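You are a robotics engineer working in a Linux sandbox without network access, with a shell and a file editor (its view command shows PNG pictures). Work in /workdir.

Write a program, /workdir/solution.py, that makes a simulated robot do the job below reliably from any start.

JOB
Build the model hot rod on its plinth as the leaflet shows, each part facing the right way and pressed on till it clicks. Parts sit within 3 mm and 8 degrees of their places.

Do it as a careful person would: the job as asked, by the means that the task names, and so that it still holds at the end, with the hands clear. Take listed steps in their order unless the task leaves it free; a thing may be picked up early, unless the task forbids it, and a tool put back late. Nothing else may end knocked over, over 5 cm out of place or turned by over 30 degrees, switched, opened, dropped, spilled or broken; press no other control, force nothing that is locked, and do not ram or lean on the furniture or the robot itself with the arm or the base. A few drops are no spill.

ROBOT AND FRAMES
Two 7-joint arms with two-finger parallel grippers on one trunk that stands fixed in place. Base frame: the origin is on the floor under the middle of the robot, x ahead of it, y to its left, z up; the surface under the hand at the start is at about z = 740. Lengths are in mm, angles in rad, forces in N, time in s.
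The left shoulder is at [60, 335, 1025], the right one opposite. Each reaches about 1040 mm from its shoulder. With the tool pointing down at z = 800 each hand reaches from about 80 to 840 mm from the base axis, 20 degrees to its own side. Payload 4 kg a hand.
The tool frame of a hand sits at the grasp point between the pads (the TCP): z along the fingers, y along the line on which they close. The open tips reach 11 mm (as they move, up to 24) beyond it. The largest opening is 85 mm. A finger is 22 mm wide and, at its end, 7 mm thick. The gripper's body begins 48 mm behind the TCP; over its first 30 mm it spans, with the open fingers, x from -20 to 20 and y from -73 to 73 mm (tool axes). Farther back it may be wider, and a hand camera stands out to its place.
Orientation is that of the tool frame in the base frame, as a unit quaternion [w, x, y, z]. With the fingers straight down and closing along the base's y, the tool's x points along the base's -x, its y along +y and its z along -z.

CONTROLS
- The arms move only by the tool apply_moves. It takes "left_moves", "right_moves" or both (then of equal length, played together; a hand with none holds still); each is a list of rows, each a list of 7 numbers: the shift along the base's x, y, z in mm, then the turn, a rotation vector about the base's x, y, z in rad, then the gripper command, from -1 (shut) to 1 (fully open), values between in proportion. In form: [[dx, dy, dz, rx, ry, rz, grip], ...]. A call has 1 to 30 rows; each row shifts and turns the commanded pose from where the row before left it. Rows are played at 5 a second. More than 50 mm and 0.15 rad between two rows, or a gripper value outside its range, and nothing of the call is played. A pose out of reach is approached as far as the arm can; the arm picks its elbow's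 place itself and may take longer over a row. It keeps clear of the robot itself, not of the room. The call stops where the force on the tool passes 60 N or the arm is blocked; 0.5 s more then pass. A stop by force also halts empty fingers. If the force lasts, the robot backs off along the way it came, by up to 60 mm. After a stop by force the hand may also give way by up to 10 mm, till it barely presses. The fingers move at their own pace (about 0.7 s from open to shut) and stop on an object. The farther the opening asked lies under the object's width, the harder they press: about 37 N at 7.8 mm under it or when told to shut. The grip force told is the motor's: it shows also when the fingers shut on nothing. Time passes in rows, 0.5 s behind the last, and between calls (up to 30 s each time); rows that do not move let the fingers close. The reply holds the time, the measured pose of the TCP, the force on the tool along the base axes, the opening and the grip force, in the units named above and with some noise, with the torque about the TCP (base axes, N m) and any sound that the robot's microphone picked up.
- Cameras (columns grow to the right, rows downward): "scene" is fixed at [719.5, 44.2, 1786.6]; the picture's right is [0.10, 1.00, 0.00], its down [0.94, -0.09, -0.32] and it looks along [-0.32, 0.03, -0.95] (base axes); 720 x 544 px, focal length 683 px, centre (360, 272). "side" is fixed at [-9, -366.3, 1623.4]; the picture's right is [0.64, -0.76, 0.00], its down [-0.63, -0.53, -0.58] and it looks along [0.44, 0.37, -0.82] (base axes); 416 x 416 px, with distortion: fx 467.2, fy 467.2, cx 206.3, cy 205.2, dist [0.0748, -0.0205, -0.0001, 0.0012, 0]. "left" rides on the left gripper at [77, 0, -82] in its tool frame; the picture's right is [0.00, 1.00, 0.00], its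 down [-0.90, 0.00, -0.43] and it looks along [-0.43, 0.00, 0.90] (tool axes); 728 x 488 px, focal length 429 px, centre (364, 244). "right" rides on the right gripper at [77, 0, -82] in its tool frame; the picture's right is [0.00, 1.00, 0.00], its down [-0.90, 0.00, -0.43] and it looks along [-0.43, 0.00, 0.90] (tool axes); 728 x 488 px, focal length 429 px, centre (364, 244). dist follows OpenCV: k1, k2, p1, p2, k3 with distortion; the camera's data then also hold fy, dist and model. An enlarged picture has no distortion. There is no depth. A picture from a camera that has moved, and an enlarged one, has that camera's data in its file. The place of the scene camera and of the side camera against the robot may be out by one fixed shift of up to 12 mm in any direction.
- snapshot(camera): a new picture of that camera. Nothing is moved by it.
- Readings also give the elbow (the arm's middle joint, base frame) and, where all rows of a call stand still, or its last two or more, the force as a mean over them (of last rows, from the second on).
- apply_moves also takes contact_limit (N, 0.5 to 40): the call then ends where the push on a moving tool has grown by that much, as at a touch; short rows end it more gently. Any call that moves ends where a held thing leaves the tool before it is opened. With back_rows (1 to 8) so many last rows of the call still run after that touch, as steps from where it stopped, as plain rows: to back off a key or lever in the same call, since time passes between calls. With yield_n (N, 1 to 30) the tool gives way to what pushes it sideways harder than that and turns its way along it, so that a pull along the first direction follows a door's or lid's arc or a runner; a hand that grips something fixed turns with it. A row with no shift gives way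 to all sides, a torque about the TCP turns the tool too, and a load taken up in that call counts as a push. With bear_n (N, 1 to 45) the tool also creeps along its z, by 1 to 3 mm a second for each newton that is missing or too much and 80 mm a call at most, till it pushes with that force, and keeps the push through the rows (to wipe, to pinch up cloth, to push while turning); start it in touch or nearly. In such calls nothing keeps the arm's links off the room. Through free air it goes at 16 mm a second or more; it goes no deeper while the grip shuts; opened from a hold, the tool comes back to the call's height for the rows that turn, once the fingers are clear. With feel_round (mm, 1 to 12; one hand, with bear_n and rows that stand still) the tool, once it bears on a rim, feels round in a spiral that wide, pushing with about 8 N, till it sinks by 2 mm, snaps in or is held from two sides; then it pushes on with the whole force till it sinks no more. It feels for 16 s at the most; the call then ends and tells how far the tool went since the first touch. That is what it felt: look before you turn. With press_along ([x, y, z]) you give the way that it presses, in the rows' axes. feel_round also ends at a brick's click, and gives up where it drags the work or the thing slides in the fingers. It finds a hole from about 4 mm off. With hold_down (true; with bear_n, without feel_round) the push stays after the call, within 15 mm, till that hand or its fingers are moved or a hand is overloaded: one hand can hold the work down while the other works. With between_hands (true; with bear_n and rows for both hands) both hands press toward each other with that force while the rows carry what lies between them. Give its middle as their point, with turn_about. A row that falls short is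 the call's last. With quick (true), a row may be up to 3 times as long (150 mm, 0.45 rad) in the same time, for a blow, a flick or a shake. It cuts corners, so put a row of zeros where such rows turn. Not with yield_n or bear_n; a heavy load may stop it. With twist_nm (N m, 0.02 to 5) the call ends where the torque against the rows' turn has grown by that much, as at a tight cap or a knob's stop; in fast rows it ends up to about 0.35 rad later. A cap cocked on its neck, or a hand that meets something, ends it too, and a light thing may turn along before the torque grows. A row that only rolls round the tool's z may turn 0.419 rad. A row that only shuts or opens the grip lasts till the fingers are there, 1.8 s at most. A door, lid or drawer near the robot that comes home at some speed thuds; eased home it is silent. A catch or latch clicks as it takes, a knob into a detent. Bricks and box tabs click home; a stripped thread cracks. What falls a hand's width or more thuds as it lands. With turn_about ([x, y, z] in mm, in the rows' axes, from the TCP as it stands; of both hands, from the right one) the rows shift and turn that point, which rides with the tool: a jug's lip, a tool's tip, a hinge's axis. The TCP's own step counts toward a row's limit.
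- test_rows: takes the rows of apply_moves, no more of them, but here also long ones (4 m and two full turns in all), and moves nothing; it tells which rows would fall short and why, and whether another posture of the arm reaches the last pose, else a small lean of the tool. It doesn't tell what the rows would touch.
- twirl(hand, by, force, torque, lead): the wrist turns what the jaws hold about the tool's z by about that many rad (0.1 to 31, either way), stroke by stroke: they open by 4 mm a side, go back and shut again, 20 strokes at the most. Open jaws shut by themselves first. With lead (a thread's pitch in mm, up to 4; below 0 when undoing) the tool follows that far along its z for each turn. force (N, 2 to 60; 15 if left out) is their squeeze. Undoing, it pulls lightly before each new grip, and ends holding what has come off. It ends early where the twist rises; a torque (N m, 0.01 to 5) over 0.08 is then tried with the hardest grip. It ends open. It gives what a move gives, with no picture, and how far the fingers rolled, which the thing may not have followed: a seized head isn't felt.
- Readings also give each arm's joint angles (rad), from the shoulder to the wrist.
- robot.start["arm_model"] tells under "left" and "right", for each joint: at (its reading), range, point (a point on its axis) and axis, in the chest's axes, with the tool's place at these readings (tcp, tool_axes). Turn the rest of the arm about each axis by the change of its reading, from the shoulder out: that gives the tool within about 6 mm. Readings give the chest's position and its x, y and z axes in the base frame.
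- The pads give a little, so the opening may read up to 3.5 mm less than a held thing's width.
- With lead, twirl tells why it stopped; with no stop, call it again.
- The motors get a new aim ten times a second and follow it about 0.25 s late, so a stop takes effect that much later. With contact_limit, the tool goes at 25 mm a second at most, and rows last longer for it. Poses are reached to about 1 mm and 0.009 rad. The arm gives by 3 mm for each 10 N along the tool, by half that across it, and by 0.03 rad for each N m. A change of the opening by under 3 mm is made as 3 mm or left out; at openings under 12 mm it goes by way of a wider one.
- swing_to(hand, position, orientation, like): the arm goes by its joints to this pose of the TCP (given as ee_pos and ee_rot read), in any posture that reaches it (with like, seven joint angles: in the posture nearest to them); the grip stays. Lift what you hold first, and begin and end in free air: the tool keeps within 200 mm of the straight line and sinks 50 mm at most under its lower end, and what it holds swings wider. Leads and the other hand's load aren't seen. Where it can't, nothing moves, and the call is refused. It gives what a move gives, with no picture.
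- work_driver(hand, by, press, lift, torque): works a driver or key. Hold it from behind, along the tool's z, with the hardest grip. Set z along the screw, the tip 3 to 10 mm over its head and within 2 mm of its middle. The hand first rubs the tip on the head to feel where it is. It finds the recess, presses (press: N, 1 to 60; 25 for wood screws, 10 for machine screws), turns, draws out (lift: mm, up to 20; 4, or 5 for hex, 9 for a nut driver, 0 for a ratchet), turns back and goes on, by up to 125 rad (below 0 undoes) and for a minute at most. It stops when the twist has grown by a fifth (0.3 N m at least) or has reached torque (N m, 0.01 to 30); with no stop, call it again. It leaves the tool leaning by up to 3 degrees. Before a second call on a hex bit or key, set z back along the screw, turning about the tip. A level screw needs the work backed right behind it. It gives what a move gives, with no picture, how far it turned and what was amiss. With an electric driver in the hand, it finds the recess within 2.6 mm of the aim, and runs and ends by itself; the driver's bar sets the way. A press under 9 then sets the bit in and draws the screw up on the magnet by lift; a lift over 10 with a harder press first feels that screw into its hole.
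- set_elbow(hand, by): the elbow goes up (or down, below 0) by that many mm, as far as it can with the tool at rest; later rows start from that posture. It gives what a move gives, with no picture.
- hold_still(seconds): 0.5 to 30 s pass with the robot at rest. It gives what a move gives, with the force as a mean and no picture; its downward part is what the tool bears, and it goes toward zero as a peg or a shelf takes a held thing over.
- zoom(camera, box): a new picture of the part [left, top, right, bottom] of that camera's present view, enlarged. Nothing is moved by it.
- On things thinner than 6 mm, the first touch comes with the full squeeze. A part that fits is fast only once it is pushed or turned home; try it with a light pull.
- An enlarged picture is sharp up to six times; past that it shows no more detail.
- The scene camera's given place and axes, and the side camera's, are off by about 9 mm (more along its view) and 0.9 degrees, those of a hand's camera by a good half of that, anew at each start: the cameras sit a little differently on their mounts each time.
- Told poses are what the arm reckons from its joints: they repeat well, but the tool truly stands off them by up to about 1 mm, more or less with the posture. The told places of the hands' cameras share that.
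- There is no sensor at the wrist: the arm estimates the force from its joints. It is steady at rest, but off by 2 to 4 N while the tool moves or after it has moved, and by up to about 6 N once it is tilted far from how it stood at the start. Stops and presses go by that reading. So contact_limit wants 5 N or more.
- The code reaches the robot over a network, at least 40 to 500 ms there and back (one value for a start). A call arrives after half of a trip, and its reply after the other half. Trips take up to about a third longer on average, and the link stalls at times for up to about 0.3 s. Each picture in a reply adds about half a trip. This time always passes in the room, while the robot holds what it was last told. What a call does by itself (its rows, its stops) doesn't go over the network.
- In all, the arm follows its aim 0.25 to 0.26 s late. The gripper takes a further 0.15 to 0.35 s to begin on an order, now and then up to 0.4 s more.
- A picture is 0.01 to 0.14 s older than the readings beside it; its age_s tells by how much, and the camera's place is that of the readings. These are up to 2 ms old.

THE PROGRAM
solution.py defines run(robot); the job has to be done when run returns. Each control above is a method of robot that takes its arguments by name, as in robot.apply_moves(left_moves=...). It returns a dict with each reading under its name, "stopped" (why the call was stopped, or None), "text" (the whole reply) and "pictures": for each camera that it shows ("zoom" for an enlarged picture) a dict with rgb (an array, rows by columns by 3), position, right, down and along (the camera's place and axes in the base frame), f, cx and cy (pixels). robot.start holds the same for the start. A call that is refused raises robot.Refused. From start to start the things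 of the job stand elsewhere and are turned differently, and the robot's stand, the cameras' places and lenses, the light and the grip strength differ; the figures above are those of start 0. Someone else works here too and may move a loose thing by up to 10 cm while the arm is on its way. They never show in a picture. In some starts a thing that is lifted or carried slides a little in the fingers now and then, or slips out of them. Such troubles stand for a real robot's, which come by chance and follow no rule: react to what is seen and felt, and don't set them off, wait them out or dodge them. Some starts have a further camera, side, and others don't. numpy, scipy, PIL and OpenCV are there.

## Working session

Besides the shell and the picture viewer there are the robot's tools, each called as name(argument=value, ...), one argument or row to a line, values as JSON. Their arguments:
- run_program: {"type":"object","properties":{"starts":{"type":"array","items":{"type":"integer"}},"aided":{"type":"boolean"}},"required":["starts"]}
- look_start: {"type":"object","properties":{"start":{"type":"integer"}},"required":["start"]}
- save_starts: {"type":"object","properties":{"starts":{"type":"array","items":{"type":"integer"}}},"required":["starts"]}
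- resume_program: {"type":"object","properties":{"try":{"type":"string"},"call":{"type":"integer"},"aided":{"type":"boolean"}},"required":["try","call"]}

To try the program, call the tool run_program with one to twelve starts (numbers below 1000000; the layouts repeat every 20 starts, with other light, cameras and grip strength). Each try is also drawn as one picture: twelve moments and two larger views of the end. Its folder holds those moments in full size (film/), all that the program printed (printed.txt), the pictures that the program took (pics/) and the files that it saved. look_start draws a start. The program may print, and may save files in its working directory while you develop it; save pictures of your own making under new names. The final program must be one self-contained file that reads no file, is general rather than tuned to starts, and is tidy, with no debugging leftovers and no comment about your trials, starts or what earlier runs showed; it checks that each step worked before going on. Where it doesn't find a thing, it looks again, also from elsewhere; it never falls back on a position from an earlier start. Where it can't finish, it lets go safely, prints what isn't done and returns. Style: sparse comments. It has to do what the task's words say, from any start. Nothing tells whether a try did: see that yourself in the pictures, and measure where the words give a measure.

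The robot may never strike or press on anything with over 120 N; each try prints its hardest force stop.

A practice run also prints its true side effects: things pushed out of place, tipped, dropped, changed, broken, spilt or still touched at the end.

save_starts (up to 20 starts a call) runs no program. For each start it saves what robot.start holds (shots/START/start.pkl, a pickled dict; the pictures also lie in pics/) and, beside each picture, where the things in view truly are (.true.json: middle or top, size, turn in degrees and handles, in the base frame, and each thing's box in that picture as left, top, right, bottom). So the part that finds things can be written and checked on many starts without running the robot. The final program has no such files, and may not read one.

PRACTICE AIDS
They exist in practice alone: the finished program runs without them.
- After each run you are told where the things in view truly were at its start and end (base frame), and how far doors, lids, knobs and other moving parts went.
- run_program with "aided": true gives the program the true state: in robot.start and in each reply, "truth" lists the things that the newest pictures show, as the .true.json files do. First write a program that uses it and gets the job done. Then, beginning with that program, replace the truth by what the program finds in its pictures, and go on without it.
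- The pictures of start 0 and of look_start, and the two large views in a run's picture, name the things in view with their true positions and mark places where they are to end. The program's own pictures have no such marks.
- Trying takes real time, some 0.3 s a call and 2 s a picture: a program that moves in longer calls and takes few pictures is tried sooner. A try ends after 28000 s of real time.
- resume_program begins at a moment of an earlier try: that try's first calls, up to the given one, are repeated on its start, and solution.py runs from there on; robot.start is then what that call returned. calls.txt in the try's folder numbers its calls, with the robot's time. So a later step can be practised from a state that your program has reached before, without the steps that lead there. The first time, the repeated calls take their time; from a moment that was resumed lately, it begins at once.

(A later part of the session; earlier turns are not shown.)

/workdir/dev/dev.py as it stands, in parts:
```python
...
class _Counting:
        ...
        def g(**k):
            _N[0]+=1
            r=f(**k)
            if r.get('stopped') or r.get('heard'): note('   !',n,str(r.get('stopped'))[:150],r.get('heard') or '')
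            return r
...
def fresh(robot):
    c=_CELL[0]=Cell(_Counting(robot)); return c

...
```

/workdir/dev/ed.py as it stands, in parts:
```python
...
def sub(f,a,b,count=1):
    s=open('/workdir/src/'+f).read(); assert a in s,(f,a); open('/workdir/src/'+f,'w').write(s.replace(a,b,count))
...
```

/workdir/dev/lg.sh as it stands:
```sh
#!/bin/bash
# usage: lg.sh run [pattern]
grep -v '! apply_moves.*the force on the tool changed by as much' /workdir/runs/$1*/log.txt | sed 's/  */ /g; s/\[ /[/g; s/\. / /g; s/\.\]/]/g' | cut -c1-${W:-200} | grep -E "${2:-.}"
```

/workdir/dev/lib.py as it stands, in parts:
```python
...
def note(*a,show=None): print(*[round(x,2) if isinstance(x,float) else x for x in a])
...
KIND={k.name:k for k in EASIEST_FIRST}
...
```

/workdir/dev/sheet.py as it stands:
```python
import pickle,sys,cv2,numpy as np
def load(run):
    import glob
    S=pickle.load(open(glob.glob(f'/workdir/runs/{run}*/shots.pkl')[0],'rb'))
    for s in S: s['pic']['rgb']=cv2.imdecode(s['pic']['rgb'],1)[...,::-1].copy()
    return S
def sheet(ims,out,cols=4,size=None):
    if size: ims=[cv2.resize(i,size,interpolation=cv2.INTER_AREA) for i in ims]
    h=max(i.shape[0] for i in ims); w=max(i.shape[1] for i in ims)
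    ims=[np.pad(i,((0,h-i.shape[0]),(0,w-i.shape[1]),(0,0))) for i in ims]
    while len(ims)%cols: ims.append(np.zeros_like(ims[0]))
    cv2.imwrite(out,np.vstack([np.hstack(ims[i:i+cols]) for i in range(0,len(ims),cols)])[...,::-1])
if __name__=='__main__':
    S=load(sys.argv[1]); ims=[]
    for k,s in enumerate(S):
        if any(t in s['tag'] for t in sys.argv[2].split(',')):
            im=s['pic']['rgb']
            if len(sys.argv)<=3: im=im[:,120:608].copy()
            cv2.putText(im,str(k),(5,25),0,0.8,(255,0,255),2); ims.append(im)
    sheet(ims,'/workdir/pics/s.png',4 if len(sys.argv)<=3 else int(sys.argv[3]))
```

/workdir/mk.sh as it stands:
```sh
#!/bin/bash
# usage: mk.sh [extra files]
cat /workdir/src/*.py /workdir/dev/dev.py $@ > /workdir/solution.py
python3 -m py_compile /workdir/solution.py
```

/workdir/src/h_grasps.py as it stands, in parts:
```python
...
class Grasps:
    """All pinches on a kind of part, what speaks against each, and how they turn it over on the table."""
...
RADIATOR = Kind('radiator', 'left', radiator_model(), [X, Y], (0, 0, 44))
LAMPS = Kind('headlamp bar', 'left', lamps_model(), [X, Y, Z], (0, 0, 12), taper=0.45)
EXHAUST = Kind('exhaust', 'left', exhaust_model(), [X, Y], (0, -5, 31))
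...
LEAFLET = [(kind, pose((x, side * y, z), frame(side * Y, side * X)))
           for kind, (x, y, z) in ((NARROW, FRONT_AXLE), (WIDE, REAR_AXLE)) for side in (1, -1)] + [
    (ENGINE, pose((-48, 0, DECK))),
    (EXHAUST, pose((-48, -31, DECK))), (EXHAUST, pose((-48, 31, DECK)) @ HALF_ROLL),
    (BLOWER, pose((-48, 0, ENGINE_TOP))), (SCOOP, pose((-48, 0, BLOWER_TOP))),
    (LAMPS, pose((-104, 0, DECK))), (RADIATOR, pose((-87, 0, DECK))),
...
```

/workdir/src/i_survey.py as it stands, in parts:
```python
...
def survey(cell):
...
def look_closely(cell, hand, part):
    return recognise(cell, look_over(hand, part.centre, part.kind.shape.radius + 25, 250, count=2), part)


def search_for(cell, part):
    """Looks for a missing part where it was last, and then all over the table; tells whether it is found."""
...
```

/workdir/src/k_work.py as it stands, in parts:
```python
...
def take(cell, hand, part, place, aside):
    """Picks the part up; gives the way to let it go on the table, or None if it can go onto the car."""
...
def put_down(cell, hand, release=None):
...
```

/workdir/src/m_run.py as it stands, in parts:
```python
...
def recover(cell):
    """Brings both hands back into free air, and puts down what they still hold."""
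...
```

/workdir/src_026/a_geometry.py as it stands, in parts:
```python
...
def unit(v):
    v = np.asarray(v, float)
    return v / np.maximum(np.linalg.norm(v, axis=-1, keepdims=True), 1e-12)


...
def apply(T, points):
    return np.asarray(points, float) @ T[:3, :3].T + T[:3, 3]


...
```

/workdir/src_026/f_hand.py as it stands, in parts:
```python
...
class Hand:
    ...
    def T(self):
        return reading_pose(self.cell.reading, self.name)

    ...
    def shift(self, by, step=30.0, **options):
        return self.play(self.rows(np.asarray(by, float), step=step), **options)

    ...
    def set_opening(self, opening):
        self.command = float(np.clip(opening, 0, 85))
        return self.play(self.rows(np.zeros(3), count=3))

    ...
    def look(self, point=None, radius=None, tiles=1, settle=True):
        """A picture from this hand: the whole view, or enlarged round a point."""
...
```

```bash
cd /workdir; cat dev/dev.py dev/xr.py dev/lib.py dev/from.sh dev/sum.sh dev/seg.sh; cat /tmp/t5.py; cat /tmp/t7.py; ls runs | tail -12
```

```text
import pickle as _pk, time as _time, os as _os
_REC=[]; _IMS=[]; _T0=_time.time(); _CELL=[None]; _N=[0]
def _fmt(x):
    if isinstance(x,np.ndarray) and x.shape==(4,4): return str(x[:3,3].round(1))+str(np.degrees(turn_vector(x[:3,:3])).round(0))
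    if isinstance(x,np.ndarray): return str(x.round(2) if x.size and abs(x).max()<3 else x.round(1))
    if isinstance(x,(list,tuple)): return '('+' '.join(map(_fmt,x))+')'
    if isinstance(x,(float,np.floating)): return '%.2f'%x
    return str(x)
def note(*a,show=None):
    c=_CELL[0]; line=' '.join(map(_fmt,a))
    with open('log.txt','a') as f: f.write('%d t%.0f r%.0f v%d '%(_N[0],c.reading['time_s'] if c else 0,_time.time()-_T0,len(_REC))+line+'\n')
    if show is not None:
        with open('fits.pkl','ab') as f: _pk.dump((a[0],[v.number for v in show[0]],next((k.name for k in EASIEST_FIRST if k.shape is show[1]),'car'),show[2],line),f)
_look=Hand.look
def _rec_look(self,*a,**k):
    v=_look(self,*a,**k); R=v.told[:3,:3]; c=self.cell
    r=dict(tag='',hand=self.name,tool=v.tool,opening=self.opening,corr=self.correction.copy(),time=c.reading['time_s'],wood=self.wood,other=(self.other.T,self.other.opening),
        held=(self.held.kind.name if self.held else None,self.hold),plinth=c.plinth,built=len(c.built),
        pic=dict(rgb=cv2.imencode('.jpg',v.rgb[...,::-1],[1,95])[1],position=v.told[:3,3],right=R[:,0],down=R[:,1],along=R[:,2],f=v.f,cx=v.middle[0]+.5,cy=v.middle[1]+.5))
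    with open('views.pkl','ab') as f: _pk.dump(r,f)
    v.number=len(_REC); _REC.append(0)
    return v
Hand.look=_rec_look
class _Counting:
    def __init__(s,r,start=None): s._r=r; s.start=start or r.start; s.Refused=r.Refused
    def __getattr__(s,n):
        f=getattr(s._r,n)
        def g(**k):
            _N[0]+=1
            r=f(**k)
            if r.get('stopped') or r.get('heard'): note('   !',n,str(r.get('stopped'))[:150],r.get('heard') or '')
            return r
        return g
def _state(c):
    st={k:v for k,v in c.robot.start.items() if k!='pictures'}
    st['pictures']={h:dict(c.robot.start['pictures'][h],rgb=np.zeros_like(c.robot.start['pictures'][h]['rgb'])) for h in HANDS}
    return dict(start=st,n=_N[0],plinth=c.plinth,stand=c.stand,mats=c.mats,boards=[(s is MAT,T) for s,T in c.boards],built=len(c.built),
        parts=[(EASIEST_FIRST.index(p.kind),p.T,p.last_seen,p.sure) for p in c.parts],
        hands={n:(h.correction,h.wood,h.command,c.parts.index(h.held) if h.held else None,h.hold,getattr(h,'width',0)) for n,h in c.hands.items()},reading={k:v for k,v in c.reading.items() if k!='pictures'})
def checkpoint(c,name):
    _pk.dump(_state(c),open(f'state_{name}.pkl','wb')); note('== checkpoint',name)
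def restore(robot,path):
    S=_pk.load(open(path,'rb')); now=robot.start
    c=Cell(_Counting(robot,S['start'])); c.reading=now or S['reading']; _N[0]=S['n']; _CELL[0]=c
    c.plinth,c.stand,c.mats=S['plinth'],S['stand'],S['mats']; c.boards=[(MAT if m else RACK,T) for m,T in S['boards']]
    c.built+=[(k.shape,T) for k,T in LEAFLET[:S['built']-1]]; c.car=Assembly(c.built); c.parts=[]; c.clicks=S['built']-1
    for k,T,seen,sure in S['parts']:
        p=Part(EASIEST_FIRST[k]); p.T,p.last_seen,p.sure=T,seen,sure; c.parts.append(p)
    for n,(corr,wood,cmd,held,hold,w) in S['hands'].items():
        h=c.hands[n]; h.correction,h.wood,h.command,h.hold,h.width=corr,wood,cmd,hold,w; h.held=None if held is None else c.parts[held]
    return c
def fresh(robot):
    c=_CELL[0]=Cell(_Counting(robot)); return c

_travel=Hand.travel
def _tr(self,goal):
    if self.held:
        q=self.q; P=[]
        for g in self.route(goal): P.append(self.arm.forward(np.linspace(q,g,9))[0][:,:3,3]); q=g
        P=np.vstack(P); note('carry',len(P)//9,(P.min(0)-self.cell.plinth[:3,3]).round(),(P.max(0)-self.cell.plinth[:3,3]).round())
    _travel(self,goal)
Hand.travel=_tr

FROM=None
_run,_survey,_build,_Cell=run,survey,build,Cell
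def survey(c):
    if not FROM: _survey(c); checkpoint(c,'m0'); print('unseen',[p.kind.name for p in c.parts if p.T is None])
def build(c,kind,place):
    n=next(i for i,s in enumerate(LEAFLET) if s[1] is place)
    if n>=len(c.built)-1: _build(c,kind,place); checkpoint(c,'m%d'%(n+1))
def run(robot):
    global Cell
    c=restore(robot,FROM) if FROM else fresh(robot)
    Cell=lambda r:c
    _run(robot)
import sys,glob,pickle,os,time,json
sys.path.insert(0,'/workdir/dev')
from sheet import load,sheet
for _f in sorted(glob.glob('/workdir/src/*.py')): exec(compile(open(_f).read(),_f,'exec'))
def note(*a,show=None): print(*[round(x,2) if isinstance(x,float) else x for x in a])
np.set_printoptions(precision=2,suppress=True,linewidth=200)
def overlay(view,items,crop=None,size=None,label='',flip=False):
    im=(255*(view.rgb/255.)**0.8).astype('u1')
    pts=[]
    for shape,T in items:
        k=visible_edges(view,shape,T); P=apply(T,shape.edge_points[k]); t=shape.tangents[k]@T[:3,:3].T*shape.lengths[k,None]*0.3
        pts.append((view.project(P-t)[0],view.project(P+t)[0]))
    s=1; o=np.zeros(2)
    if crop is not None:
        uv=view.project(np.vstack([apply(T,sh.corners) for sh,T in items]))[0]; c=(uv.min(0)+uv.max(0))/2; r=(uv.max(0)-uv.min(0)).max()/2*crop
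        s=size/2/r; o=c-r
        im=cv2.warpAffine(im,np.array([[s,0,-o[0]*s],[0,s,-o[1]*s]]),(size,size),flags=cv2.INTER_LINEAR)
    for A,B in pts:
        for a,b in zip((A-o)*s*16,(B-o)*s*16): cv2.line(im,tuple(a.astype(int).tolist()),tuple(b.astype(int).tolist()),(0,255,60),1,cv2.LINE_AA,4)
    if flip: im=im[::-1,::-1].copy()
    cv2.putText(im,label,(4,16),0,0.5,(255,0,255),1,cv2.LINE_AA)
    return im
def yawpose(p,deg): return pose(p,turn(Z*np.radians(deg)))
class H_:
    def __init__(s,name): s.name=name; s.correction=np.eye(4); s.wood=np.array([127.,100,76])
def loadv(run,tags=None):
    S=load(run); hands={h:H_(h) for h in HANDS}; out=[]
    for k,s in enumerate(S):
        if tags and not any(s['tag'].startswith(t) for t in tags): continue
        im=s['pic']['rgb']
        if im.shape[1]>800: s['pic']['rgb']=stitched([[im[:488,:728],im[:488,728:]],[im[488:,:728],im[488:,728:]]])
        v=View(s['pic'],s['corr']); v.hand=hands[s['hand']]; v.tool=s['tool']; v.tag=s['tag']; v.number=k; v.rec=s
        v.blockers=[(fingers(round(s['opening'])),s['tool'])]; out.append(v)
    return out,hands
def pp(T): return str(T[:3,3].round(1))+str(np.degrees(turn_vector(T[:3,:3])).round(2))
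def ortho(v,T,O,U,V,ur,vr,k=8,grid=5,label=''):
    u=np.arange(ur[0],ur[1],1/k); w=np.arange(vr[1],vr[0],-1/k)
    P=np.array(O,float)+u[None,:,None]*np.array(U,float)+w[:,None,None]*np.array(V,float)
    im=sample(v.rgb,v.project(apply(T,P))[0]); im=(255*(im/255.)**0.8).astype('u1'); g=im.copy()
    for a in np.arange(np.ceil(ur[0]/grid)*grid,ur[1],grid):
        x=int(round((a-ur[0])*k)); cv2.line(g,(x,0),(x,9999),(0,255,255),1)
    for a in np.arange(np.ceil(vr[0]/grid)*grid,vr[1],grid):
        y=int(round((vr[1]-a)*k)); cv2.line(g,(0,y),(9999,y),(0,255,255),1)
    im=cv2.addWeighted(im,0.7,g,0.3,0)
    for a in np.arange(np.ceil(ur[0]/grid/2)*grid*2,ur[1],grid*2): cv2.putText(im,f'{a:.0f}',(int((a-ur[0])*k)-8,12),0,0.4,(255,255,0),1)
    for a in np.arange(np.ceil(vr[0]/grid/2)*grid*2,vr[1],grid*2): cv2.putText(im,f'{a:.0f}',(0,int((vr[1]-a)*k)+4),0,0.4,(255,255,0),1)
    cv2.putText(im,label,(30,im.shape[0]-6),0,0.5,(255,0,255),1)
    return im
class Cc: pass
def scene(st):
    """calibrated mat views of a start, by side, and the layout"""
    f=f'/workdir/dev/scene{st}.pkl'
    run={6:'010',0:'010'}.get(st,RUNS.get(st,'011'))+f'_start{st}'
    V,H=loadv(run)
    if not os.path.exists(f):
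        views=V[:6]; c=Cc()
        g=sweep(views, CHASSIS, (480, 40), (240, 330), np.arange(0, 360, 4), 4); T=best_of((rough_support(views,CHASSIS,T),T) for T in g)[1]
        g=sweep(views, STAND, T[:2, 3] + (190, 0), (130, 200), np.arange(-24, 25, 3), 4); S=best_of((rough_support(views,STAND,T),T) for T in g)[1]
        c.plinth=calibrate([v for v in V[6:] if v.tag!='mat' and v.size[0]>800],T)[0]
        for v in V: v.T=v.told@v.hand.correction
        c.stand=best_fit(views,STAND,[S])[1]; c.boards=[]
        for side in (1,-1):
            M=find_board(c,views,MAT,c.plinth[:2,3]+(20,290*side),(130,150),np.arange(-9,10,3))
            vs=[v for v in V if v.tag=='mat' and (v.hand.name=='left')==(side>0)]
            if edge_support(vs,MAT,M)[1]>1000: M=best_fit(vs,MAT,[M])[1]
            c.boards.append((MAT,M))
            c.boards.append((RACK,find_board(c,vs+views,RACK,M[:2,3]+(-175,0),(60,130),np.arange(-36,37,4))))
        pickle.dump(dict(plinth=c.plinth,stand=c.stand,boards=[T for _,T in c.boards],corr={h:H[h].correction for h in H}),open(f,'wb'))
    L=pickle.load(open(f,'rb')); c=Cc(); c.plinth,c.stand=L['plinth'],L['stand']; c.boards=list(zip((MAT,RACK,MAT,RACK),L['boards'])); c.parts=[]
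    for v in V: v.T=v.told@L['corr'][v.hand.name]
    c.views={h:[v for v in V if v.tag=='mat' and v.hand.name==h] for h in HANDS}; c.mats=dict(zip(HANDS,L['boards'][::2]))
    for h in HANDS:
        g=table_grid(c.plinth[:2,3],(120,400),10); px=[on_grid(v,v.softened,g,TABLE)[on_grid(v,v.free,g,TABLE)>0] for v in V[:6] if v.hand.name==h]
        H[h].wood=np.median(np.vstack(px),0)
    c.truth={}
    for j in glob.glob(f'/workdir/shots/{st%20}/pics/*.true.json'):
        for t in json.load(open(j))['things']: c.truth[(t['name'],tuple(t['centre']))]=t
    c.truth=list(c.truth.values())
    return c
RUNS={}
_src=open('/workdir/dev/dev.py').read()
exec(_src[_src.index("class _Counting"):_src.index("def checkpoint")]); exec(_src[_src.index("def restore"):_src.index("_travel=")]); import pickle as _pk; _N=[0]; _CELL=[None]
class NoRobot:
    start=None; Refused=RuntimeError
def state(run,name): return restore(NoRobot(),glob.glob(f'/workdir/runs/{run}*/state_{name}.pkl')[0])
def _all(f):
    out=[]
    with open(f,'rb') as h:
        while True:
            try: out.append(pickle.load(h))
            except EOFError: return out
def views_of(run):
    d=glob.glob(f'/workdir/runs/{run}*')[0]; R=_all(d+'/views.pkl') if os.path.exists(d+'/views.pkl') else []; cache={}
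    def get(k):
        if k not in cache:
            s=R[k]; v=View(dict(s['pic'],rgb=cv2.imdecode(s['pic']['rgb'],1)[...,::-1]),s['corr']); v.hand=H_(s['hand']); v.hand.correction=s['corr']
            if s['wood'] is not None: v.hand.wood=s['wood']
            v.tool=s['tool']; v.rec=s; v.number=k
            v.blockers=[(fingers(round(s['opening'])),s['tool']),(gripper(round(s['other'][1])),s['other'][0])]; cache[k]=v
        return cache[k]
    return get,R,(_all(d+'/fits.pkl') if os.path.exists(d+'/fits.pkl') else [])
KIND={k.name:k for k in EASIEST_FIRST}
@lru_cache(None)
def car_of(n): return Assembly([(CHASSIS,np.eye(4))]+[(k.shape,T) for k,T in LEAFLET[:n-1]])
def grid_of(ims,cols,out):
    h,w=ims[0].shape[:2]; ims=ims+[np.zeros_like(ims[0])]*(-len(ims)%cols)
    cv2.imwrite(out,np.vstack([np.hstack(ims[i:i+cols]) for i in range(0,len(ims),cols)])[...,::-1])
#!/bin/bash
# usage: from.sh run state
f=$(ls /workdir/runs/$1*/state_$2.pkl); echo "FROM='$f'" > /tmp/from.py; /workdir/mk.sh /workdir/dev/xr.py /tmp/from.py $3; grep "checkpoint $2\$" $(dirname $f)/log.txt; echo $f
#!/bin/bash
# usage: sum.sh run  - one line for each part
W=400 dev/lg.sh $1 | python3 -c "
import sys,re
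out=[];t0=0
for l in sys.stdin:
    f=l.split(None,4); m=f[4].strip() if len(f)>4 else ''
    if m.startswith('plan '): last=m
    if m.startswith('grip'): out.append('G')
    elif m.startswith('MISSED'): out.append('m')
    elif m.startswith('press ['): out.append('p')
    elif m.startswith('TROUBLE'): out.append('<'+re.sub(r'^the | hand did not get through|stopped in row \d+ ','',m[8:])[:${TW:-34}]+'>')
    elif m.startswith('refused'): out.append('R')
    elif m.startswith('noway'): out.append('n')
    elif m.startswith('found') and t0: out.append('F')
    elif m.startswith('!') and ('pop' in m or 'thud' in m): out.append('!'+m.split()[-1])
    elif m.startswith('MOUNTED'): name=m; out.append('' if 'True True' in m else '('+' '.join(re.findall('True|False',m))+')')
    elif m.startswith('== checkpoint'):
        if t0 and (len(''.join(out))>${MIN:-5}): print(f[0],m.split()[-1],name.split()[1],''.join(out))
        out=[];t0=1
if out: print('END',''.join(out))
"
#!/bin/bash
# usage: seg.sh run from_checkpoint [exclude regex] ; N lines
W=${W:-170} dev/lg.sh $1 | awk -v a="checkpoint $2\$" '$0~a{p=1;next} /== checkpoint/{p=0} p' | grep -vE "${3:-zzzz}" | cut -d' ' -f1,4- | sed -n "${N:-1,40}p"
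import sys; sys.path.insert(0,'/workdir/dev')
from lib import *
k=KIND[sys.argv[1]]; g=k.grasps
print([(u.round(2),round(t,2)) for u,t in k.faces])
for i,T in enumerate(g.rests):
  for j,(r,U,c) in enumerate(g.releases):
    if r==i: continue
    tot=g.taking[i]+g.leaving[j]
    if np.isfinite(tot.min()):
        n=tot.argmin(); print('from',T[2,:3].round(2),'to',U[2,:3].round(2),'cost %.1f'%tot[n],'w %.1f'%g.widths[n],'z',g.tools[n][:3,2].round(2),'p',g.tools[n][:3,3].round(1),'gc %.1f push %.1f'%(g.costs[n],g.push_costs[n]))
m=g.mount_costs(np.eye(4))
for i,T in enumerate(g.rests):
    tot=g.taking[i]+m; n=tot.argmin(); print('mount from',T[2,:3].round(2),'%.1f'%tot[n],'w %.1f'%g.widths[n],'z',g.tools[n][:3,2].round(2),'p',g.tools[n][:3,3].round(1),'gc %.1f push %.1f'%(g.costs[n],g.push_costs[n]))
import sys; sys.path.insert(0,'/workdir/dev')
from lib import *
seen=set()
for n,(k,M) in enumerate(LEAFLET):
    if k.round: continue
    g=k.grasps; found=[p for a in k.pinch_axes for p in pinches(k.shape,a)]; found+=found
    mid=np.array([f[2] for f in found]); sp=np.array([f[3] for f in found]); lever=np.linalg.norm(np.cross(mid*[1,1,0],g.tools[:,:3,1]),axis=1)
    things=[(CHASSIS,np.eye(4))]+[(kk.shape,T) for kk,T in LEAFLET[:n]]
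    m=g.mount_costs(M)+g.costs; out=[]
    for w,j in g.by_width:
        mm=np.full(len(m),np.inf); mm[j]=m[j]
        if not np.isfinite(mm.min()): continue
        R=Rooms(g,M,things,np.isfinite(mm))
        while True:
            t=mm+room_cost(R.bounds); i=t.argmin()
            if not np.isfinite(t[i]) or R.settle(i): break
        if np.isfinite(t[i]): out.append((t[i],'w%.0f c%.1f sp%.1f lev%.1f tilt%.0f z%.0f room%.0f'%(w,t[i],sp[i],lever[i],np.degrees(tilt_of(M@g.tools[i])),mid[i][2],R.bounds[i])))
    print(k.name,' | '.join(s for _,s in sorted(out)[:4]))
025_start1
025_start2
025_start3
025_start4
026_start0
026_start2
026_start4
026_start5
026_start6
026_start7
026_start8
026_start9
```

```bash
cd /workdir; for s in 5 8 6 9; do echo "== $s"; N=1,16 W=165 dev/seg.sh 026_start$s m9 'carry|car |fed|!|off |press' ; done; python3 /tmp/t5.py 'headlamp bar'
```

```text
== 5
746 v121 plan headlamp bar left 38.85 up [1 0 0] tilt 0.06 w 11.50 room 12.00 [1 0 0]
754 v123 examine headlamp bar 0.73 (1.58 0.02) (180 179 178 178 178 164 92 78)
754 v123 plan headlamp bar left 31.39 up [1 0.01 0.02] tilt 51.40 w 57.47 room 2.89 [0 0 1]
762 v125 examine headlamp bar 0.67 (2.15 0.02) (179 179 178 164 163 154 112 110 95)
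762 v125 plan headlamp bar left 39.07 up [1 0 0] tilt 0.02 w 11.50 room 12.00 [1 0 0]
770 v127 examine headlamp bar 0.68 (0.67 0.01) (187 187 187 182 182 181 125 122 121 88)
770 v127 plan headlamp bar left 38.67 up [1 -0 0] tilt 0.06 w 11.50 room 12.00 [1 0 0]
775 v127 grip 12.10 11.50 37.40 [0.2 -1 -0.8]
780 v128 hold (0.39 0.48 0.41) 0.48 [-0.31 0.56 -0.23] [-0.09 0.38 0.85]
786 v128 plan headlamp bar left 30.82 up [1 0 0] tilt 60.00 w 21.40 room 12.00 [0.26 0 0.97]
795 v130 examine headlamp bar 0.75 (1.12 0.02) (206 206 205 183 183 131 130 101 90)
795 v130 plan headlamp bar left 30.46 up [1 -0 -0] tilt 60.01 w 21.40 room 12.00 [0.26 0 0.97]
800 v130 grip 22.00 21.40 37.20 [-1.6 -1.1 -1 ]
806 v131 hold (0.21 0.58 0.50) 0.58 [-0.79 -0.04 -0.73] [0 4 -0]
810 v132 hold (0.19 0.53 0.46) 0.53 [0.65 -0.01 0.63] [-0.02 -0.61 0.01]
817 v132 plan headlamp bar left 30.46 up [1 0 0] tilt 60.00 w 21.40 room 12.00 [0.26 0 0.97]
== 8
997 v164 plan headlamp bar left 30.06 up [0.97 0.17 0.16] tilt 51.18 w 21.40 room 9.79 [0.26 0 0.97]
1005 v166 examine headlamp bar 0.71 (0.55 0.01) (149 64 54 43 38 32 25)
1005 v166 plan headlamp bar left 30.15 up [0.97 0.18 0.15] tilt 51.75 w 21.40 room 6.38 [0.26 0 0.97]
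1010 v166 grip 22.00 21.40 41.70 [1.7 -1.3 0.6]
1017 v167 hold (0.40 0.48 0.41) 0.48 [0.79 0.09 0.49] [0.07 1.34 -0.16]
1023 v167 plan headlamp bar left 10.84 up [0 0 1] tilt 22.50 w 11.40 room 12.00 None
1031 v169 examine headlamp bar 0.62 (16.82 1.57) (169 161 104 84 73 73 71 69 -4 -19)
1031 v169 plan headlamp bar left 44.64 up [1 0 0] tilt 0.09 w 11.50 room 12.00 [1 0 0]
1039 v171 examine headlamp bar 0.60 (0.21 0.00) (165 156 154 154 148 74 73 60 58)
1039 v171 plan headlamp bar left 44.54 up [1 0 0] tilt 0.05 w 11.50 room 12.00 [1 0 0]
1044 v171 grip 12.00 11.50 41.90 [2 -0.2 -0.9]
1050 v172 hold (0.56 0.56 0.48) 0.56 [-0.16 -0.2 -0.11] [-0 0.08 -0.12]
1056 v172 plan headlamp bar left 36.89 up [1 0 0] tilt 60.00 w 21.40 room 12.00 [0.26 0 0.97]
1065 v174 examine headlamp bar 0.67 (0.85 0.00) (184 184 175 175 123 120 101 95)
1065 v174 plan headlamp bar left 36.29 up [1 0 -0] tilt 60.00 w 21.40 room 12.00 [0.26 0 0.97]
1070 v174 grip 22.00 21.40 42.20 [0.9 -2.1 -0.1]
== 6
874 v144 plan headlamp bar left 38.31 up [1 0 -0] tilt 0.07 w 11.50 room 12.00 [1 0 0]
882 v146 examine headlamp bar 0.69 (2.54 0.00) (190 190 180 176 174 144 132 106 100)
882 v146 plan headlamp bar left 38.25 up [1 0 0] tilt 0.07 w 11.50 room 11.76 [1 0 0]
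887 v146 grip 12.10 11.50 37.80 [1.2 -0.7 1.3]
893 v147 hold (0.41 0.63 0.57) 0.63 [2 0.01 1.47] [-0.12 1.02 -0.12]
896 v148 hold (0.64 0.67 0.60) 0.67 [0.03 0.3 0.01] [-0.05 0.79 0.11]
902 v148 plan headlamp bar left 30.43 up [1 0 0] tilt 60.00 w 21.40 room 12.00 [0.26 0 0.97]
910 v150 examine headlamp bar 0.68 (1.10 0.02) (188 187 187 186 166 129 128 125 111 96)
910 v150 plan headlamp bar left 30.27 up [1 0 0] tilt 60.00 w 21.40 room 12.00 [0.26 0 0.97]
915 v150 grip 21.90 21.40 37.90 [-0.6 -1 1.9]
920 v151 hold (0.50 0.48 0.40) 0.50 [0.02 -0 0.02] [-0.01 -0.02 0.01]
925 v151 plan headlamp bar left 30.36 up [1 0 0] tilt 60.00 w 21.40 room 12.00 [0.26 0 0.97]
932 v153 examine headlamp bar 0.76 (2.48 0.02) (211 210 210 188 141 140 123 89 86)
932 v153 plan headlamp bar left 30.37 up [1 -0 -0] tilt 60.00 w 21.40 room 12.00 [0.26 0 0.97]
937 v153 grip 21.90 21.40 37.80 [-0.7 -0.4 1.8]
943 v154 hold (0.17 0.57 0.49) 0.57 [-0.65 -0.03 -0.58] [-0.04 -2.4 -0 ]
== 9
843 v140 plan headlamp bar left 38.60 up [1 0 -0] tilt 0.12 w 11.50 room 11.87 [1 0 0]
850 v142 examine headlamp bar 0.70 (0.98 0.01) (193 192 186 185 185 144 133 121 98)
850 v142 plan headlamp bar left 38.38 up [1 0 0] tilt 0.02 w 11.50 room 12.00 [1 0 0]
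855 v142 grip 12.10 11.50 44.00 [0.4 -0.3 1.8]
861 v143 hold (0.46 0.57 0.49) 0.57 [-0.61 -0.05 -0.43] [0.02 -0.08 0.44]
867 v143 plan headlamp bar left 30.62 up [1 0 0] tilt 60.00 w 21.40 room 12.00 [0.26 0 0.97]
876 v145 examine headlamp bar 0.76 (0.83 0.01) (209 189 189 114 112 105 104)
876 v145 plan headlamp bar left 30.25 up [1 -0 0] tilt 59.98 w 21.40 room 12.00 [0.26 0 0.97]
881 v145 grip 22.00 21.40 44.20 [2.2 -0.8 1.7]
887 v146 hold (0.67 0.67 0.59) 0.67 [-0.16 0.14 -0.14] [-0.13 -0.48 0.22]
892 v146 plan headlamp bar left 10.89 up [0 0 1] tilt 22.50 w 11.40 room 12.00 None
900 v148 examine headlamp bar 0.72 (4.26 0.15) (157 153 136 121 77 75 74 58 58 55 50)
900 v148 plan headlamp bar left 10.69 up [-0 -0 1] tilt 22.49 w 11.40 room 12.00 None
905 v148 grip 12.10 11.40 43.90 [-1 0.6 0.6]
911 v149 hold (0.44 0.69 0.62) 0.69 [-0.96 0.27 -0.52] [0.3 -1.17 -0.7 ]
916 v151 hold (0.71 0.70 0.64) 0.71 [0.03 -0.03 0.02] [0.1 -0.02 -0.22]
[(array([-1., -0., -0.]), np.float64(0.25)), (array([1., 0., 0.]), np.float64(0.29)), (array([0., 0., 1.]), np.float64(0.49))]
from [-1. -0. -0.] to [0. 0. 1.] cost 11.6 w 57.7 z [ 0.5   0.   -0.87] p [-17.4  -0.   25. ] gc 4.4 push 21.4
from [-1. -0. -0.] to [0.   0.26 0.97] cost 17.6 w 57.7 z [ 0.92  0.   -0.38] p [-16.9  -0.   26.5] gc 5.4 push 21.4
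from [-1. -0. -0.] to [ 0.   -0.26  0.97] cost 17.6 w 57.7 z [ 0.92  0.   -0.38] p [-16.9  -0.   26.5] gc 5.4 push 21.4
from [-1. -0. -0.] to [-0.26  0.    0.97] cost 12.9 w 57.7 z [ 0.61  0.   -0.79] p [-17.7  -0.   23.3] gc 4.3 push 21.4
from [-1. -0. -0.] to [0.26 0.   0.97] cost 15.5 w 57.7 z [ 0.5   0.   -0.87] p [-16.6  -0.   27. ] gc 5.3 push 21.4
from [1. 0. 0.] to [0.26 0.   0.97] cost 15.8 w 21.4 z [-0.5   0.   -0.87] p [24.1 -0.  20.7] gc 6.3 push 20.9
from [0. 0. 1.] to [-1. -0. -0.] cost 12.0 w 57.7 z [ 0.5   0.   -0.87] p [-17.4  -0.   25. ] gc 4.4 push 21.4
from [0. 0. 1.] to [-0.99  0.   -0.14] cost 15.3 w 57.7 z [ 0.61  0.   -0.79] p [-18.6  -0.   24.4] gc 5.0 push 21.4
from [0. 0. 1.] to [-0.99  0.    0.14] cost 13.4 w 57.7 z [ 0.38  0.   -0.92] p [-14.7  -0.   26.1] gc 4.0 push 21.4
from [0. 0. 1.] to [-0.99  0.14  0.  ] cost 14.8 w 57.7 z [ 0.38  0.   -0.92] p [-16.9  -0.   26.7] gc 4.7 push 21.4
from [0. 0. 1.] to [-0.99 -0.14  0.  ] cost 14.8 w 57.7 z [ 0.38  0.   -0.92] p [-16.9  -0.   26.7] gc 4.7 push 21.4
from [0. 0. 1.] to [0.99 0.   0.16] cost 15.0 w 57.0 z [-0.38  0.   -0.92] p [13.  -0.  27.7] gc 5.8 push 18.3
from [0. 0. 1.] to [ 0.99  0.   -0.16] cost 18.2 w 57.5 z [-0.61  0.   -0.79] p [14.7 -0.  24.1] gc 6.4 push 22.4
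mount from [-1. -0. -0.] 32.5 w 57.7 z [ 0.38  0.   -0.92] p [-16.9  -0.   26.7] gc 4.7 push 21.4
mount from [1. 0. 0.] 24.5 w 21.4 z [-0.5   0.   -0.87] p [21.4 -0.  16. ] gc 4.9 push 11.3
mount from [0. 0. 1.] 4.0 w 11.4 z [ 0. -0. -1.] p [-0.   0.  28.3] gc 3.1 push 0.4
```

```bash
cd /workdir; cat dev/ed.py; cat dev/lg.sh; grep -h "checkpoint m0" runs/026*/log.txt; for f in runs/02[3-6]*/log.txt; do grep -H -A1 "plan headlamp.*w 5" $f | grep grip; done | cut -c1-120; cat dev/x4.py | head -40
```

```text
import re
def sub(f,a,b,count=1):
    s=open('/workdir/src/'+f).read(); assert a in s,(f,a); open('/workdir/src/'+f,'w').write(s.replace(a,b,count))
def func(f,name,new):
    s=open('/workdir/src/'+f).read(); m=re.search(r'^def %s\(.*?(?=^\n\n\S|\Z)'%name,s,re.S|re.M); assert m,name
    open('/workdir/src/'+f,'w').write(s[:m.start()]+new.lstrip('\n')+s[m.end():] if new else s[:m.start()]+s[m.end()+2:])
#!/bin/bash
# usage: lg.sh run [pattern]
grep -v '! apply_moves.*the force on the tool changed by as much' /workdir/runs/$1*/log.txt | sed 's/  */ /g; s/\[ /[/g; s/\. / /g; s/\.\]/]/g' | cut -c1-${W:-200} | grep -E "${2:-.}"
118 t203 r187 v22 == checkpoint m0
124 t249 r212 v22 == checkpoint m0
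130 t185 r194 v22 == checkpoint m0
123 t194 r179 v22 == checkpoint m0
115 t180 r196 v22 == checkpoint m0
110 t210 r198 v21 == checkpoint m0
117 t177 r196 v22 == checkpoint m0
116 t174 r196 v22 == checkpoint m0
runs/023_start4/log.txt-892 t1672 r910 v140 grip 58.00 57.73 32.80 [2.5 1.9 1.3]
runs/023_start4/log.txt-938 t1748 r955 v149 grip 58.00 57.73 32.50 [-0.2  1.6  0.3]
runs/023_start4/log.txt-996 t1846 r1019 v159 grip 58.00 57.73 33.30 [-0.7 -0.5 -1.1]
runs/023_start4/log.txt-1032 t1914 r1061 v163 grip 58.00 57.73 32.80 [1.9 2.7 0. ]
runs/025_start1/log.txt-870 t1632 r857 v134 grip 58.10 57.73 28.80 [-2.   0.1  2.5]
runs/025_start3/log.txt-705 t1203 r627 v117 grip 58.00 57.73 39.60 [0.  0.1 0.2]
runs/025_start4/log.txt-1294 t2374 r1232 v182 grip 58.00 57.73 32.30 [-0.9  1.6 -2.1]
runs/026_start0/log.txt-836 t1380 r826 v138 grip 57.20 57.47 37.40 [ 2.3 -1.4  2.6]

def run(robot):
    c=fresh(robot); survey(c)
    s=int(_os.getcwd().split('start')[-1])
    kind={4:RADIATOR,1:EXHAUST,3:ROLL_BAR,2:ENGINE}[s]
    place=next(p for k,p in LEAFLET if k is kind)
    for _ in range(4):
        hand,release=take_any(c,[p for p in c.parts if p.kind is kind and p.T is not None])
        if release is None: break
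        put_down(c,hand,release)
    bring_over(c,hand,place)
    hand.glide(seat_pose(c,hand,place,14),touch=10)
    checkpoint(c,'over')
    R=(c.plinth@place)[:3,:3]; way=-R[:,2]
    note('tool axes in place frame',hand.T[:3,0]@R,hand.T[:3,2]@R)
    def approach(d):
        sight(c,hand,2)
        seat=shifted(seat_pose(c,hand,place),R@np.r_[d,0]); errs=[]
        for out in (12,10,9,8,7.5,7):
            hand.move(shifted(seat,-out*way)); errs.append(((hand.T[:3,3]-seat[:3,3])@R)[:2])
        note('errs',*errs)
        return seat
    def back():
        hand.shift(-9*way,step=3.)
    for d in [(0,0),(.8,0),(-.8,0),(1.6,0),(-1.6,0),(0,.8),(0,-.8),(0,1.6),(0,-1.6),(2.4,0),(-2.4,0)]:
        seat=approach(d); f0=hand.force; e=((hand.T[:3,3]-seat[:3,3])@R)[:2]+d
        short=hand.feed(seat,way,9)
        note('RES plain',d,e,'short',short,'F',(hand.force-f0)@R)
        back()
    for r,d in [(1.8,d) for d in [(0,0),(1.6,0),(-1.6,0),(0,1.6),(0,-1.6),(2.4,0),(-2.4,0),(1.6,1.6),(-1.6,-1.6),(-1.6,1.6),(1.6,-1.6)]]:
        seat=approach(d); f0=hand.force; e=((hand.T[:3,3]-seat[:3,3])@R)[:2]+d
        t=np.linspace(0,1,31); a=t*2*np.pi*3; rad=r*np.minimum(1,np.minimum(t*12,(1-t)*12))
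        path=np.c_[rad*np.cos(a),rad*np.sin(a),np.interp(t,[0,.1,1],[7,5.6,2.2])]@R.T
        hand.play([hand.rows(p)[0] for p in np.diff(path,axis=0)])
        mid=(hand.T[:3,3]-seat[:3,3])@R; fm=(hand.force-f0)@R
        short=hand.feed(seat,way,9)
        note('RES wiggle',d,e,'mid',mid,fm,'short',short,'F',(hand.force-f0)@R)
        back()
    sight(c,hand,2)
```

```bash
cd /workdir; N=1,14 W=165 dev/seg.sh 026_start0 m9 'carry|car |!|off |press' ; N=1,22 W=150 dev/seg.sh 026_start8 m9 'carry|car |off |press' | sed -n 4,14p
cat > /tmp/t9.py <<'E'
import sys; sys.path.insert(0,'/workdir/dev')
from lib import *
k=KIND['headlamp bar']
for taper in (0.45,0.6,0.8,1.0):
    k.taper=taper; g=Grasps(k); tot=g.taking[1]+g.leaving[2]; n=tot.argmin(); 
    print(taper,g.releases[2][1][2,:3],tot[n],g.widths[n],g.tools[n][:3,2],g.tools[n][:3,3],g.costs[n],np.isfinite(tot).sum())
E
python3 /tmp/t9.py
```

```text
823 v136 plan headlamp bar left 30.72 up [1 0.01 0.01] tilt 59.60 w 21.40 room 12.00 [0.26 0 0.97]
831 v138 examine headlamp bar 0.65 (1.66 0.01) (181 180 175 115 110 90 86 77)
831 v138 plan headlamp bar left 30.01 up [1 -0 -0] tilt 67.50 w 57.47 room 1.72 [0 0 1]
836 v138 grip 57.20 57.47 37.40 [2.3 -1.4 2.6]
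843 v139 hold (0.62 0.63 0.58) 0.63 [0.42 0.21 0.33] [0.16 1.05 -0.15]
846 v139 fed 3.14 [-0 0.4 3.1] [0.5 -0.2 5.4]
849 v139 plan headlamp bar left 11.61 up [0 0 1] tilt 22.50 w 11.40 room 9.31 None
859 v141 examine headlamp bar 0.51 (2.98 0.01) (111 110 100 42 35 31 27 24 16 15)
859 v141 plan headlamp bar left 11.14 up [-0 -0 1] tilt 22.50 w 11.40 room 9.34 None
864 v141 grip 12.00 11.40 37.20 [0.8 0.3 2 ]
871 v142 hold (0.42 0.56 0.49) 0.56 [-0.9 -0 -0.76] [0.14 -1.02 0.33]
876 v144 hold (0.50 0.61 0.53) 0.61 [-0.42 -0.03 -0.35] [-0 0.61 -0.18]
885 v145 fed 1.14 [0.02 0 1.14] [-2.5 0.8 13.9]
895 v147 sits headlamp bar True 0.69 [0.2 0.2 0.2][0 0 -1]
1010 v166 grip 22.00 21.40 41.70 [1.7 -1.3 0.6]
1017 v167 hold (0.40 0.48 0.41) 0.48 [0.79 0.09 0.49] [0.07 1.34 -0.16]
1020 v167 fed 4.03 [0.2 0.1 4 ] [-0.3 -1.4 3 ]
1023 v167 plan headlamp bar left 10.84 up [0 0 1] tilt 22.50 w 11.40 room 12.00 None
1031 v169 examine headlamp bar 0.62 (16.82 1.57) (169 161 104 84 73 73 71 69 -4 -19)
1031 v169 plan headlamp bar left 44.64 up [1 0 0] tilt 0.09 w 11.50 room 12.00 [1 0 0]
1039 v171 examine headlamp bar 0.60 (0.21 0.00) (165 156 154 154 148 74 73 60 58)
1039 v171 plan headlamp bar left 44.54 up [1 0 0] tilt 0.05 w 11.50 room 12.00 [1 0 0]
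1044 v171 grip 12.00 11.50 41.90 [2 -0.2 -0.9]
1050 v172 hold (0.56 0.56 0.48) 0.56 [-0.16 -0.2 -0.11] [-0 0.08 -0.12]
1053 v172 fed 2.84 [-0.04 -0.16 2.84] [0 -0.4 4.2]
0.45 [0. 0. 1.] inf 11.399999618530273 [0. 0. 1.] [ -0.    19.26 -18.7 ] 6.740715916223511 0
0.6 [0. 0. 1.] 14.225033519602226 56.73861841443478 [-0.5   0.   -0.87] [14.82 -0.   25.58] 5.83865426602137 8
0.8 [0. 0. 1.] 13.323740068181213 55.647709300649716 [-0.5   0.   -0.87] [16.45 -0.   24.9 ] 5.718572205121729 19
1.0 [0. 0. 1.] 13.323740068181213 55.647709300649716 [-0.5   0.   -0.87] [16.45 -0.   24.9 ] 5.718572205121729 44
```

```bash
cd /workdir; python3 - <<'E'
import sys; sys.path.insert(0,'dev')
from ed import *
sub('h_grasps.py','taper=0.45)','taper=0.6)')
E
cat > dev/x5.py <<'E'

_let_go=let_go
MODE=['']
def let_go(hand,T,width=0.0):
    if MODE[0]=='B':
        part=hand.held; p=apply(T,part.kind.shape.centre)
        hand.set_opening(max(hand.opening,hand.width)+4)
        hand.look(p,45)
        hand.shift(unit(-hand.T[:3,2]*(1,1,0))*10+Z,step=2.5)
        hand.look(p,45)
        note('pics',len(_REC)-2)
    _let_go(hand,T,width)
def run(robot):
    c=fresh(robot); survey(c)
    part=next(p for p in c.parts if p.kind is LAMPS); g=LAMPS.grasps
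    place=next(p for k,p in LEAFLET if k is LAMPS); hand=c.hands['left']
    leaving,mc=g.leaving.copy(),g.mount_costs
    rests=np.array([r for r,_,_ in g.releases])
    trials=iter('ABABAB'); mode=next(trials)
    for _ in range(16):
      try:
        if part.T is None: search_for(c,part)
        part.rests=[]; g.leaving=leaving.copy()
        down=part.T[2,0]>0.9
        if down:
            g.leaving[np.ix_(rests==2,(g.widths<40) if mode=='A' else (g.widths>40))]=np.inf
        else:
            g.leaving[rests!=1]+=40
        release=take(c,hand,part,place,True)
        MODE[0]=mode if down and g.releases[release][0]==2 else ''
        put_down(c,hand,release)
        look_closely(c,hand,part)
        note('RES',MODE[0] or '-',hand.width,None if part.T is None else part.T[2,:3])
        if MODE[0]:
            mode=next(trials,None)
            if mode is None: break
      except (Trouble,robot.Refused) as t:
        note('TROUBLE',mode,t); MODE[0]=''; recover(c)
E
./mk.sh dev/x5.py
```

```text
(no output)
```

run_program(
  starts=[5,6,8,9],
)

```text
start 5: the program ran to its end; ended at 934 s after 575 calls; force stops 0; side effects: none; picture: runs/027_start5/film.png
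truly, at the start (base frame, mm): chassis plinth middle [495.0, 122.0, 767.0], turned -2.0 degrees; narrow wheel middle [355.0, 401.0, 768.0], turned -96.0 degrees; narrow wheel middle [345.0, 312.0, 768.0], turned -96.0 degrees; wide wheel middle [358.0, -178.0, 773.0], turned -97.0 degrees; wide wheel middle [347.0, -267.0, 773.0], turned -97.0 degrees; engine block middle [542.0, 259.0, 766.0], turned 46.0 degrees; ribbed blower middle [645.0, 353.0, 750.0], turned 75.0 degrees; air scoop middle [575.0, 478.0, 754.0], turned 71.0 degrees; radiator middle [605.0, 251.0, 754.0], turned 1.0 degrees; headlamp bar middle [455.0, 378.0, 754.0], turned 39.0 degrees; exhaust stack middle [519.0, 423.0, 755.0], turned -159.0 degrees; exhaust stack middle [587.0, 406.0, 765.0], turned -91.0 degrees; car body middle [451.0, -126.0, 766.0], turned 145.0 degrees; bucket seat middle [553.0, -313.0, 759.0], turned 12.0 degrees; bucket seat middle [579.0, -360.0, 755.0], turned -57.0 degrees; steering column middle [517.0, -257.0, 758.0], turned 36.0 degrees
truly, at the end (base frame, mm): chassis plinth middle [495.0, 122.0, 767.0], turned -2.0 degrees; narrow wheel middle [355.0, 401.0, 768.0], turned -96.0 degrees; narrow wheel middle [345.0, 312.0, 768.0], turned -96.0 degrees; wide wheel middle [358.0, -178.0, 773.0], turned -97.0 degrees; wide wheel middle [347.0, -267.0, 773.0], turned -97.0 degrees; engine block middle [542.0, 259.0, 766.0], turned 46.0 degrees; ribbed blower middle [645.0, 353.0, 750.0], turned 75.0 degrees; air scoop middle [575.0, 478.0, 754.0], turned 71.0 degrees; radiator middle [605.0, 251.0, 754.0], turned 1.0 degrees; headlamp bar middle [703.0, 301.0, 747.0], turned 143.0 degrees; exhaust stack middle [519.0, 423.0, 755.0], turned -159.0 degrees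; exhaust stack middle [588.0, 405.0, 765.0], turned -95.0 degrees; car body middle [451.0, -126.0, 766.0], turned 145.0 degrees; bucket seat middle [553.0, -313.0, 759.0], turned 12.0 degrees; bucket seat middle [579.0, -360.0, 755.0], turned -57.0 degrees; steering column middle [517.0, -257.0, 758.0], turned 36.0 degrees

start 6: the program ran to its end; ended at 1253 s after 627 calls; force stops 0; side effects: none; picture: runs/027_start6/film.png
truly, at the start (base frame, mm): chassis plinth middle [364.0, 14.0, 767.0], turned -42.0 degrees; narrow wheel middle [246.0, 312.0, 768.0], turned -74.0 degrees; narrow wheel middle [272.0, 225.0, 768.0], turned -74.0 degrees; wide wheel middle [266.0, -248.0, 773.0], turned -83.0 degrees; wide wheel middle [277.0, -337.0, 773.0], turned -83.0 degrees; engine block middle [367.0, 240.0, 766.0], turned -92.0 degrees; ribbed blower middle [375.0, 303.0, 758.0], turned -130.0 degrees; air scoop middle [341.0, 435.0, 757.0], turned 12.0 degrees; radiator middle [441.0, 204.0, 754.0], turned -96.0 degrees; headlamp bar middle [506.0, 232.0, 754.0], turned -158.0 degrees; exhaust stack middle [489.0, 379.0, 755.0], turned -180.0 degrees; exhaust stack middle [306.0, 263.0, 747.0], turned -64.0 degrees; car body middle [380.0, -205.0, 766.0], turned -90.0 degrees; bucket seat middle [486.0, -371.0, 759.0], turned -106.0 degrees; bucket seat middle [428.0, -347.0, 759.0], turned -78.0 degrees; steering column middle [355.0, -342.0, 758.0], turned -169.0 degrees
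truly, at the end (base frame, mm): chassis plinth middle [364.0, 14.0, 767.0], turned -42.0 degrees; narrow wheel middle [246.0, 312.0, 768.0], turned -74.0 degrees; narrow wheel middle [272.0, 225.0, 768.0], turned -74.0 degrees; wide wheel middle [266.0, -248.0, 773.0], turned -83.0 degrees; wide wheel middle [277.0, -337.0, 773.0], turned -83.0 degrees; engine block middle [367.0, 240.0, 766.0], turned -92.0 degrees; ribbed blower middle [375.0, 303.0, 758.0], turned -130.0 degrees; air scoop middle [341.0, 435.0, 757.0], turned 12.0 degrees; radiator middle [441.0, 204.0, 754.0], turned -96.0 degrees; headlamp bar middle [454.0, 484.0, 751.0], turned -60.0 degrees; exhaust stack middle [489.0, 379.0, 755.0], turned -180.0 degrees; exhaust stack middle [306.0, 263.0, 747.0], turned -64.0 degrees; car body middle [380.0, -205.0, 766.0], turned -90.0 degrees; bucket seat middle [486.0, -371.0, 759.0], turned -106.0 degrees; bucket seat middle [428.0, -347.0, 759.0], turned -78.0 degrees; steering column middle [355.0, -342.0, 758.0], turned -169.0 degrees

start 8: the program ran to its end; ended at 1362 s after 663 calls; force stops 0; side effects: none; picture: runs/027_start8/film.png
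truly, at the start (base frame, mm): chassis plinth middle [420.0, 129.0, 767.0], turned -148.0 degrees; narrow wheel middle [303.0, 451.0, 768.0], turned -89.0 degrees; narrow wheel middle [305.0, 361.0, 768.0], turned -89.0 degrees; wide wheel middle [312.0, -74.0, 773.0], turned -89.0 degrees; wide wheel middle [314.0, -164.0, 773.0], turned -89.0 degrees; engine block middle [380.0, 362.0, 766.0], turned 35.0 degrees; ribbed blower middle [586.0, 365.0, 755.0], turned -49.0 degrees; air scoop middle [414.0, 550.0, 751.0], turned -22.0 degrees; radiator middle [475.0, 376.0, 754.0], turned 52.0 degrees; headlamp bar middle [366.0, 427.0, 750.0], turned 179.0 degrees; exhaust stack middle [434.0, 481.0, 755.0], turned 7.0 degrees; exhaust stack middle [543.0, 465.0, 765.0], turned -90.0 degrees; car body middle [430.0, -105.0, 766.0], turned -90.0 degrees; bucket seat middle [480.0, -322.0, 751.0], turned 46.0 degrees; bucket seat middle [371.0, -269.0, 759.0], turned -78.0 degrees; steering column middle [423.0, -300.0, 754.0], turned 34.0 degrees
truly, at the end (base frame, mm): chassis plinth middle [420.0, 129.0, 767.0], turned -148.0 degrees; narrow wheel middle [303.0, 451.0, 768.0], turned -89.0 degrees; narrow wheel middle [305.0, 361.0, 768.0], turned -89.0 degrees; wide wheel middle [312.0, -74.0, 773.0], turned -89.0 degrees; wide wheel middle [314.0, -164.0, 773.0], turned -89.0 degrees; engine block middle [380.0, 362.0, 766.0], turned 35.0 degrees; ribbed blower middle [586.0, 365.0, 755.0], turned -49.0 degrees; air scoop middle [414.0, 550.0, 751.0], turned -22.0 degrees; radiator middle [475.0, 376.0, 754.0], turned 52.0 degrees; headlamp bar middle [536.0, 578.0, 751.0], turned -121.0 degrees; exhaust stack middle [434.0, 481.0, 755.0], turned 7.0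 degrees; exhaust stack middle [543.0, 465.0, 765.0], turned -90.0 degrees; car body middle [430.0, -105.0, 766.0], turned -90.0 degrees; bucket seat middle [480.0, -322.0, 751.0], turned 46.0 degrees; bucket seat middle [371.0, -269.0, 759.0], turned -78.0 degrees; steering column middle [423.0, -300.0, 754.0], turned 34.0 degrees

start 9: the program ran to its end; ended at 1241 s after 643 calls; force stops 0; side effects: none; picture: runs/027_start9/film.png
truly, at the start (base frame, mm): chassis plinth middle [427.0, 29.0, 767.0], turned 173.0 degrees; narrow wheel middle [292.0, 332.0, 768.0], turned -94.0 degrees; narrow wheel middle [286.0, 242.0, 768.0], turned -94.0 degrees; wide wheel middle [288.0, -181.0, 773.0], turned -89.0 degrees; wide wheel middle [289.0, -271.0, 773.0], turned -89.0 degrees; engine block middle [379.0, 254.0, 766.0], turned -36.0 degrees; ribbed blower middle [520.0, 333.0, 758.0], turned 11.0 degrees; air scoop middle [535.0, 505.0, 751.0], turned 139.0 degrees; radiator middle [458.0, 324.0, 754.0], turned -32.0 degrees; headlamp bar middle [551.0, 248.0, 754.0], turned 26.0 degrees; exhaust stack middle [494.0, 425.0, 755.0], turned 66.0 degrees; exhaust stack middle [543.0, 415.0, 765.0], turned -90.0 degrees; car body middle [430.0, -155.0, 766.0], turned -90.0 degrees; bucket seat middle [515.0, -260.0, 759.0], turned -143.0 degrees; bucket seat middle [415.0, -278.0, 759.0], turned -169.0 degrees; steering column middle [542.0, -321.0, 758.0], turned -20.0 degrees
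truly, at the end (base frame, mm): chassis plinth middle [427.0, 29.0, 767.0], turned 173.0 degrees; narrow wheel middle [292.0, 332.0, 768.0], turned -94.0 degrees; narrow wheel middle [286.0, 242.0, 768.0], turned -94.0 degrees; wide wheel middle [288.0, -181.0, 773.0], turned -89.0 degrees; wide wheel middle [289.0, -271.0, 773.0], turned -89.0 degrees; engine block middle [379.0, 254.0, 766.0], turned -36.0 degrees; ribbed blower middle [520.0, 333.0, 758.0], turned 11.0 degrees; air scoop middle [535.0, 505.0, 751.0], turned 139.0 degrees; radiator middle [458.0, 324.0, 754.0], turned -32.0 degrees; headlamp bar middle [413.0, 528.0, 751.0], turned 120.0 degrees; exhaust stack middle [494.0, 425.0, 755.0], turned 66.0 degrees; exhaust stack middle [543.0, 415.0, 765.0], turned -90.0 degrees; car body middle [430.0, -155.0, 766.0], turned -90.0 degrees; bucket seat middle [515.0, -260.0, 759.0], turned -143.0 degrees; bucket seat middle [415.0, -278.0, 759.0], turned -169.0 degrees; steering column middle [542.0, -321.0, 758.0], turned -20.0 degrees
```

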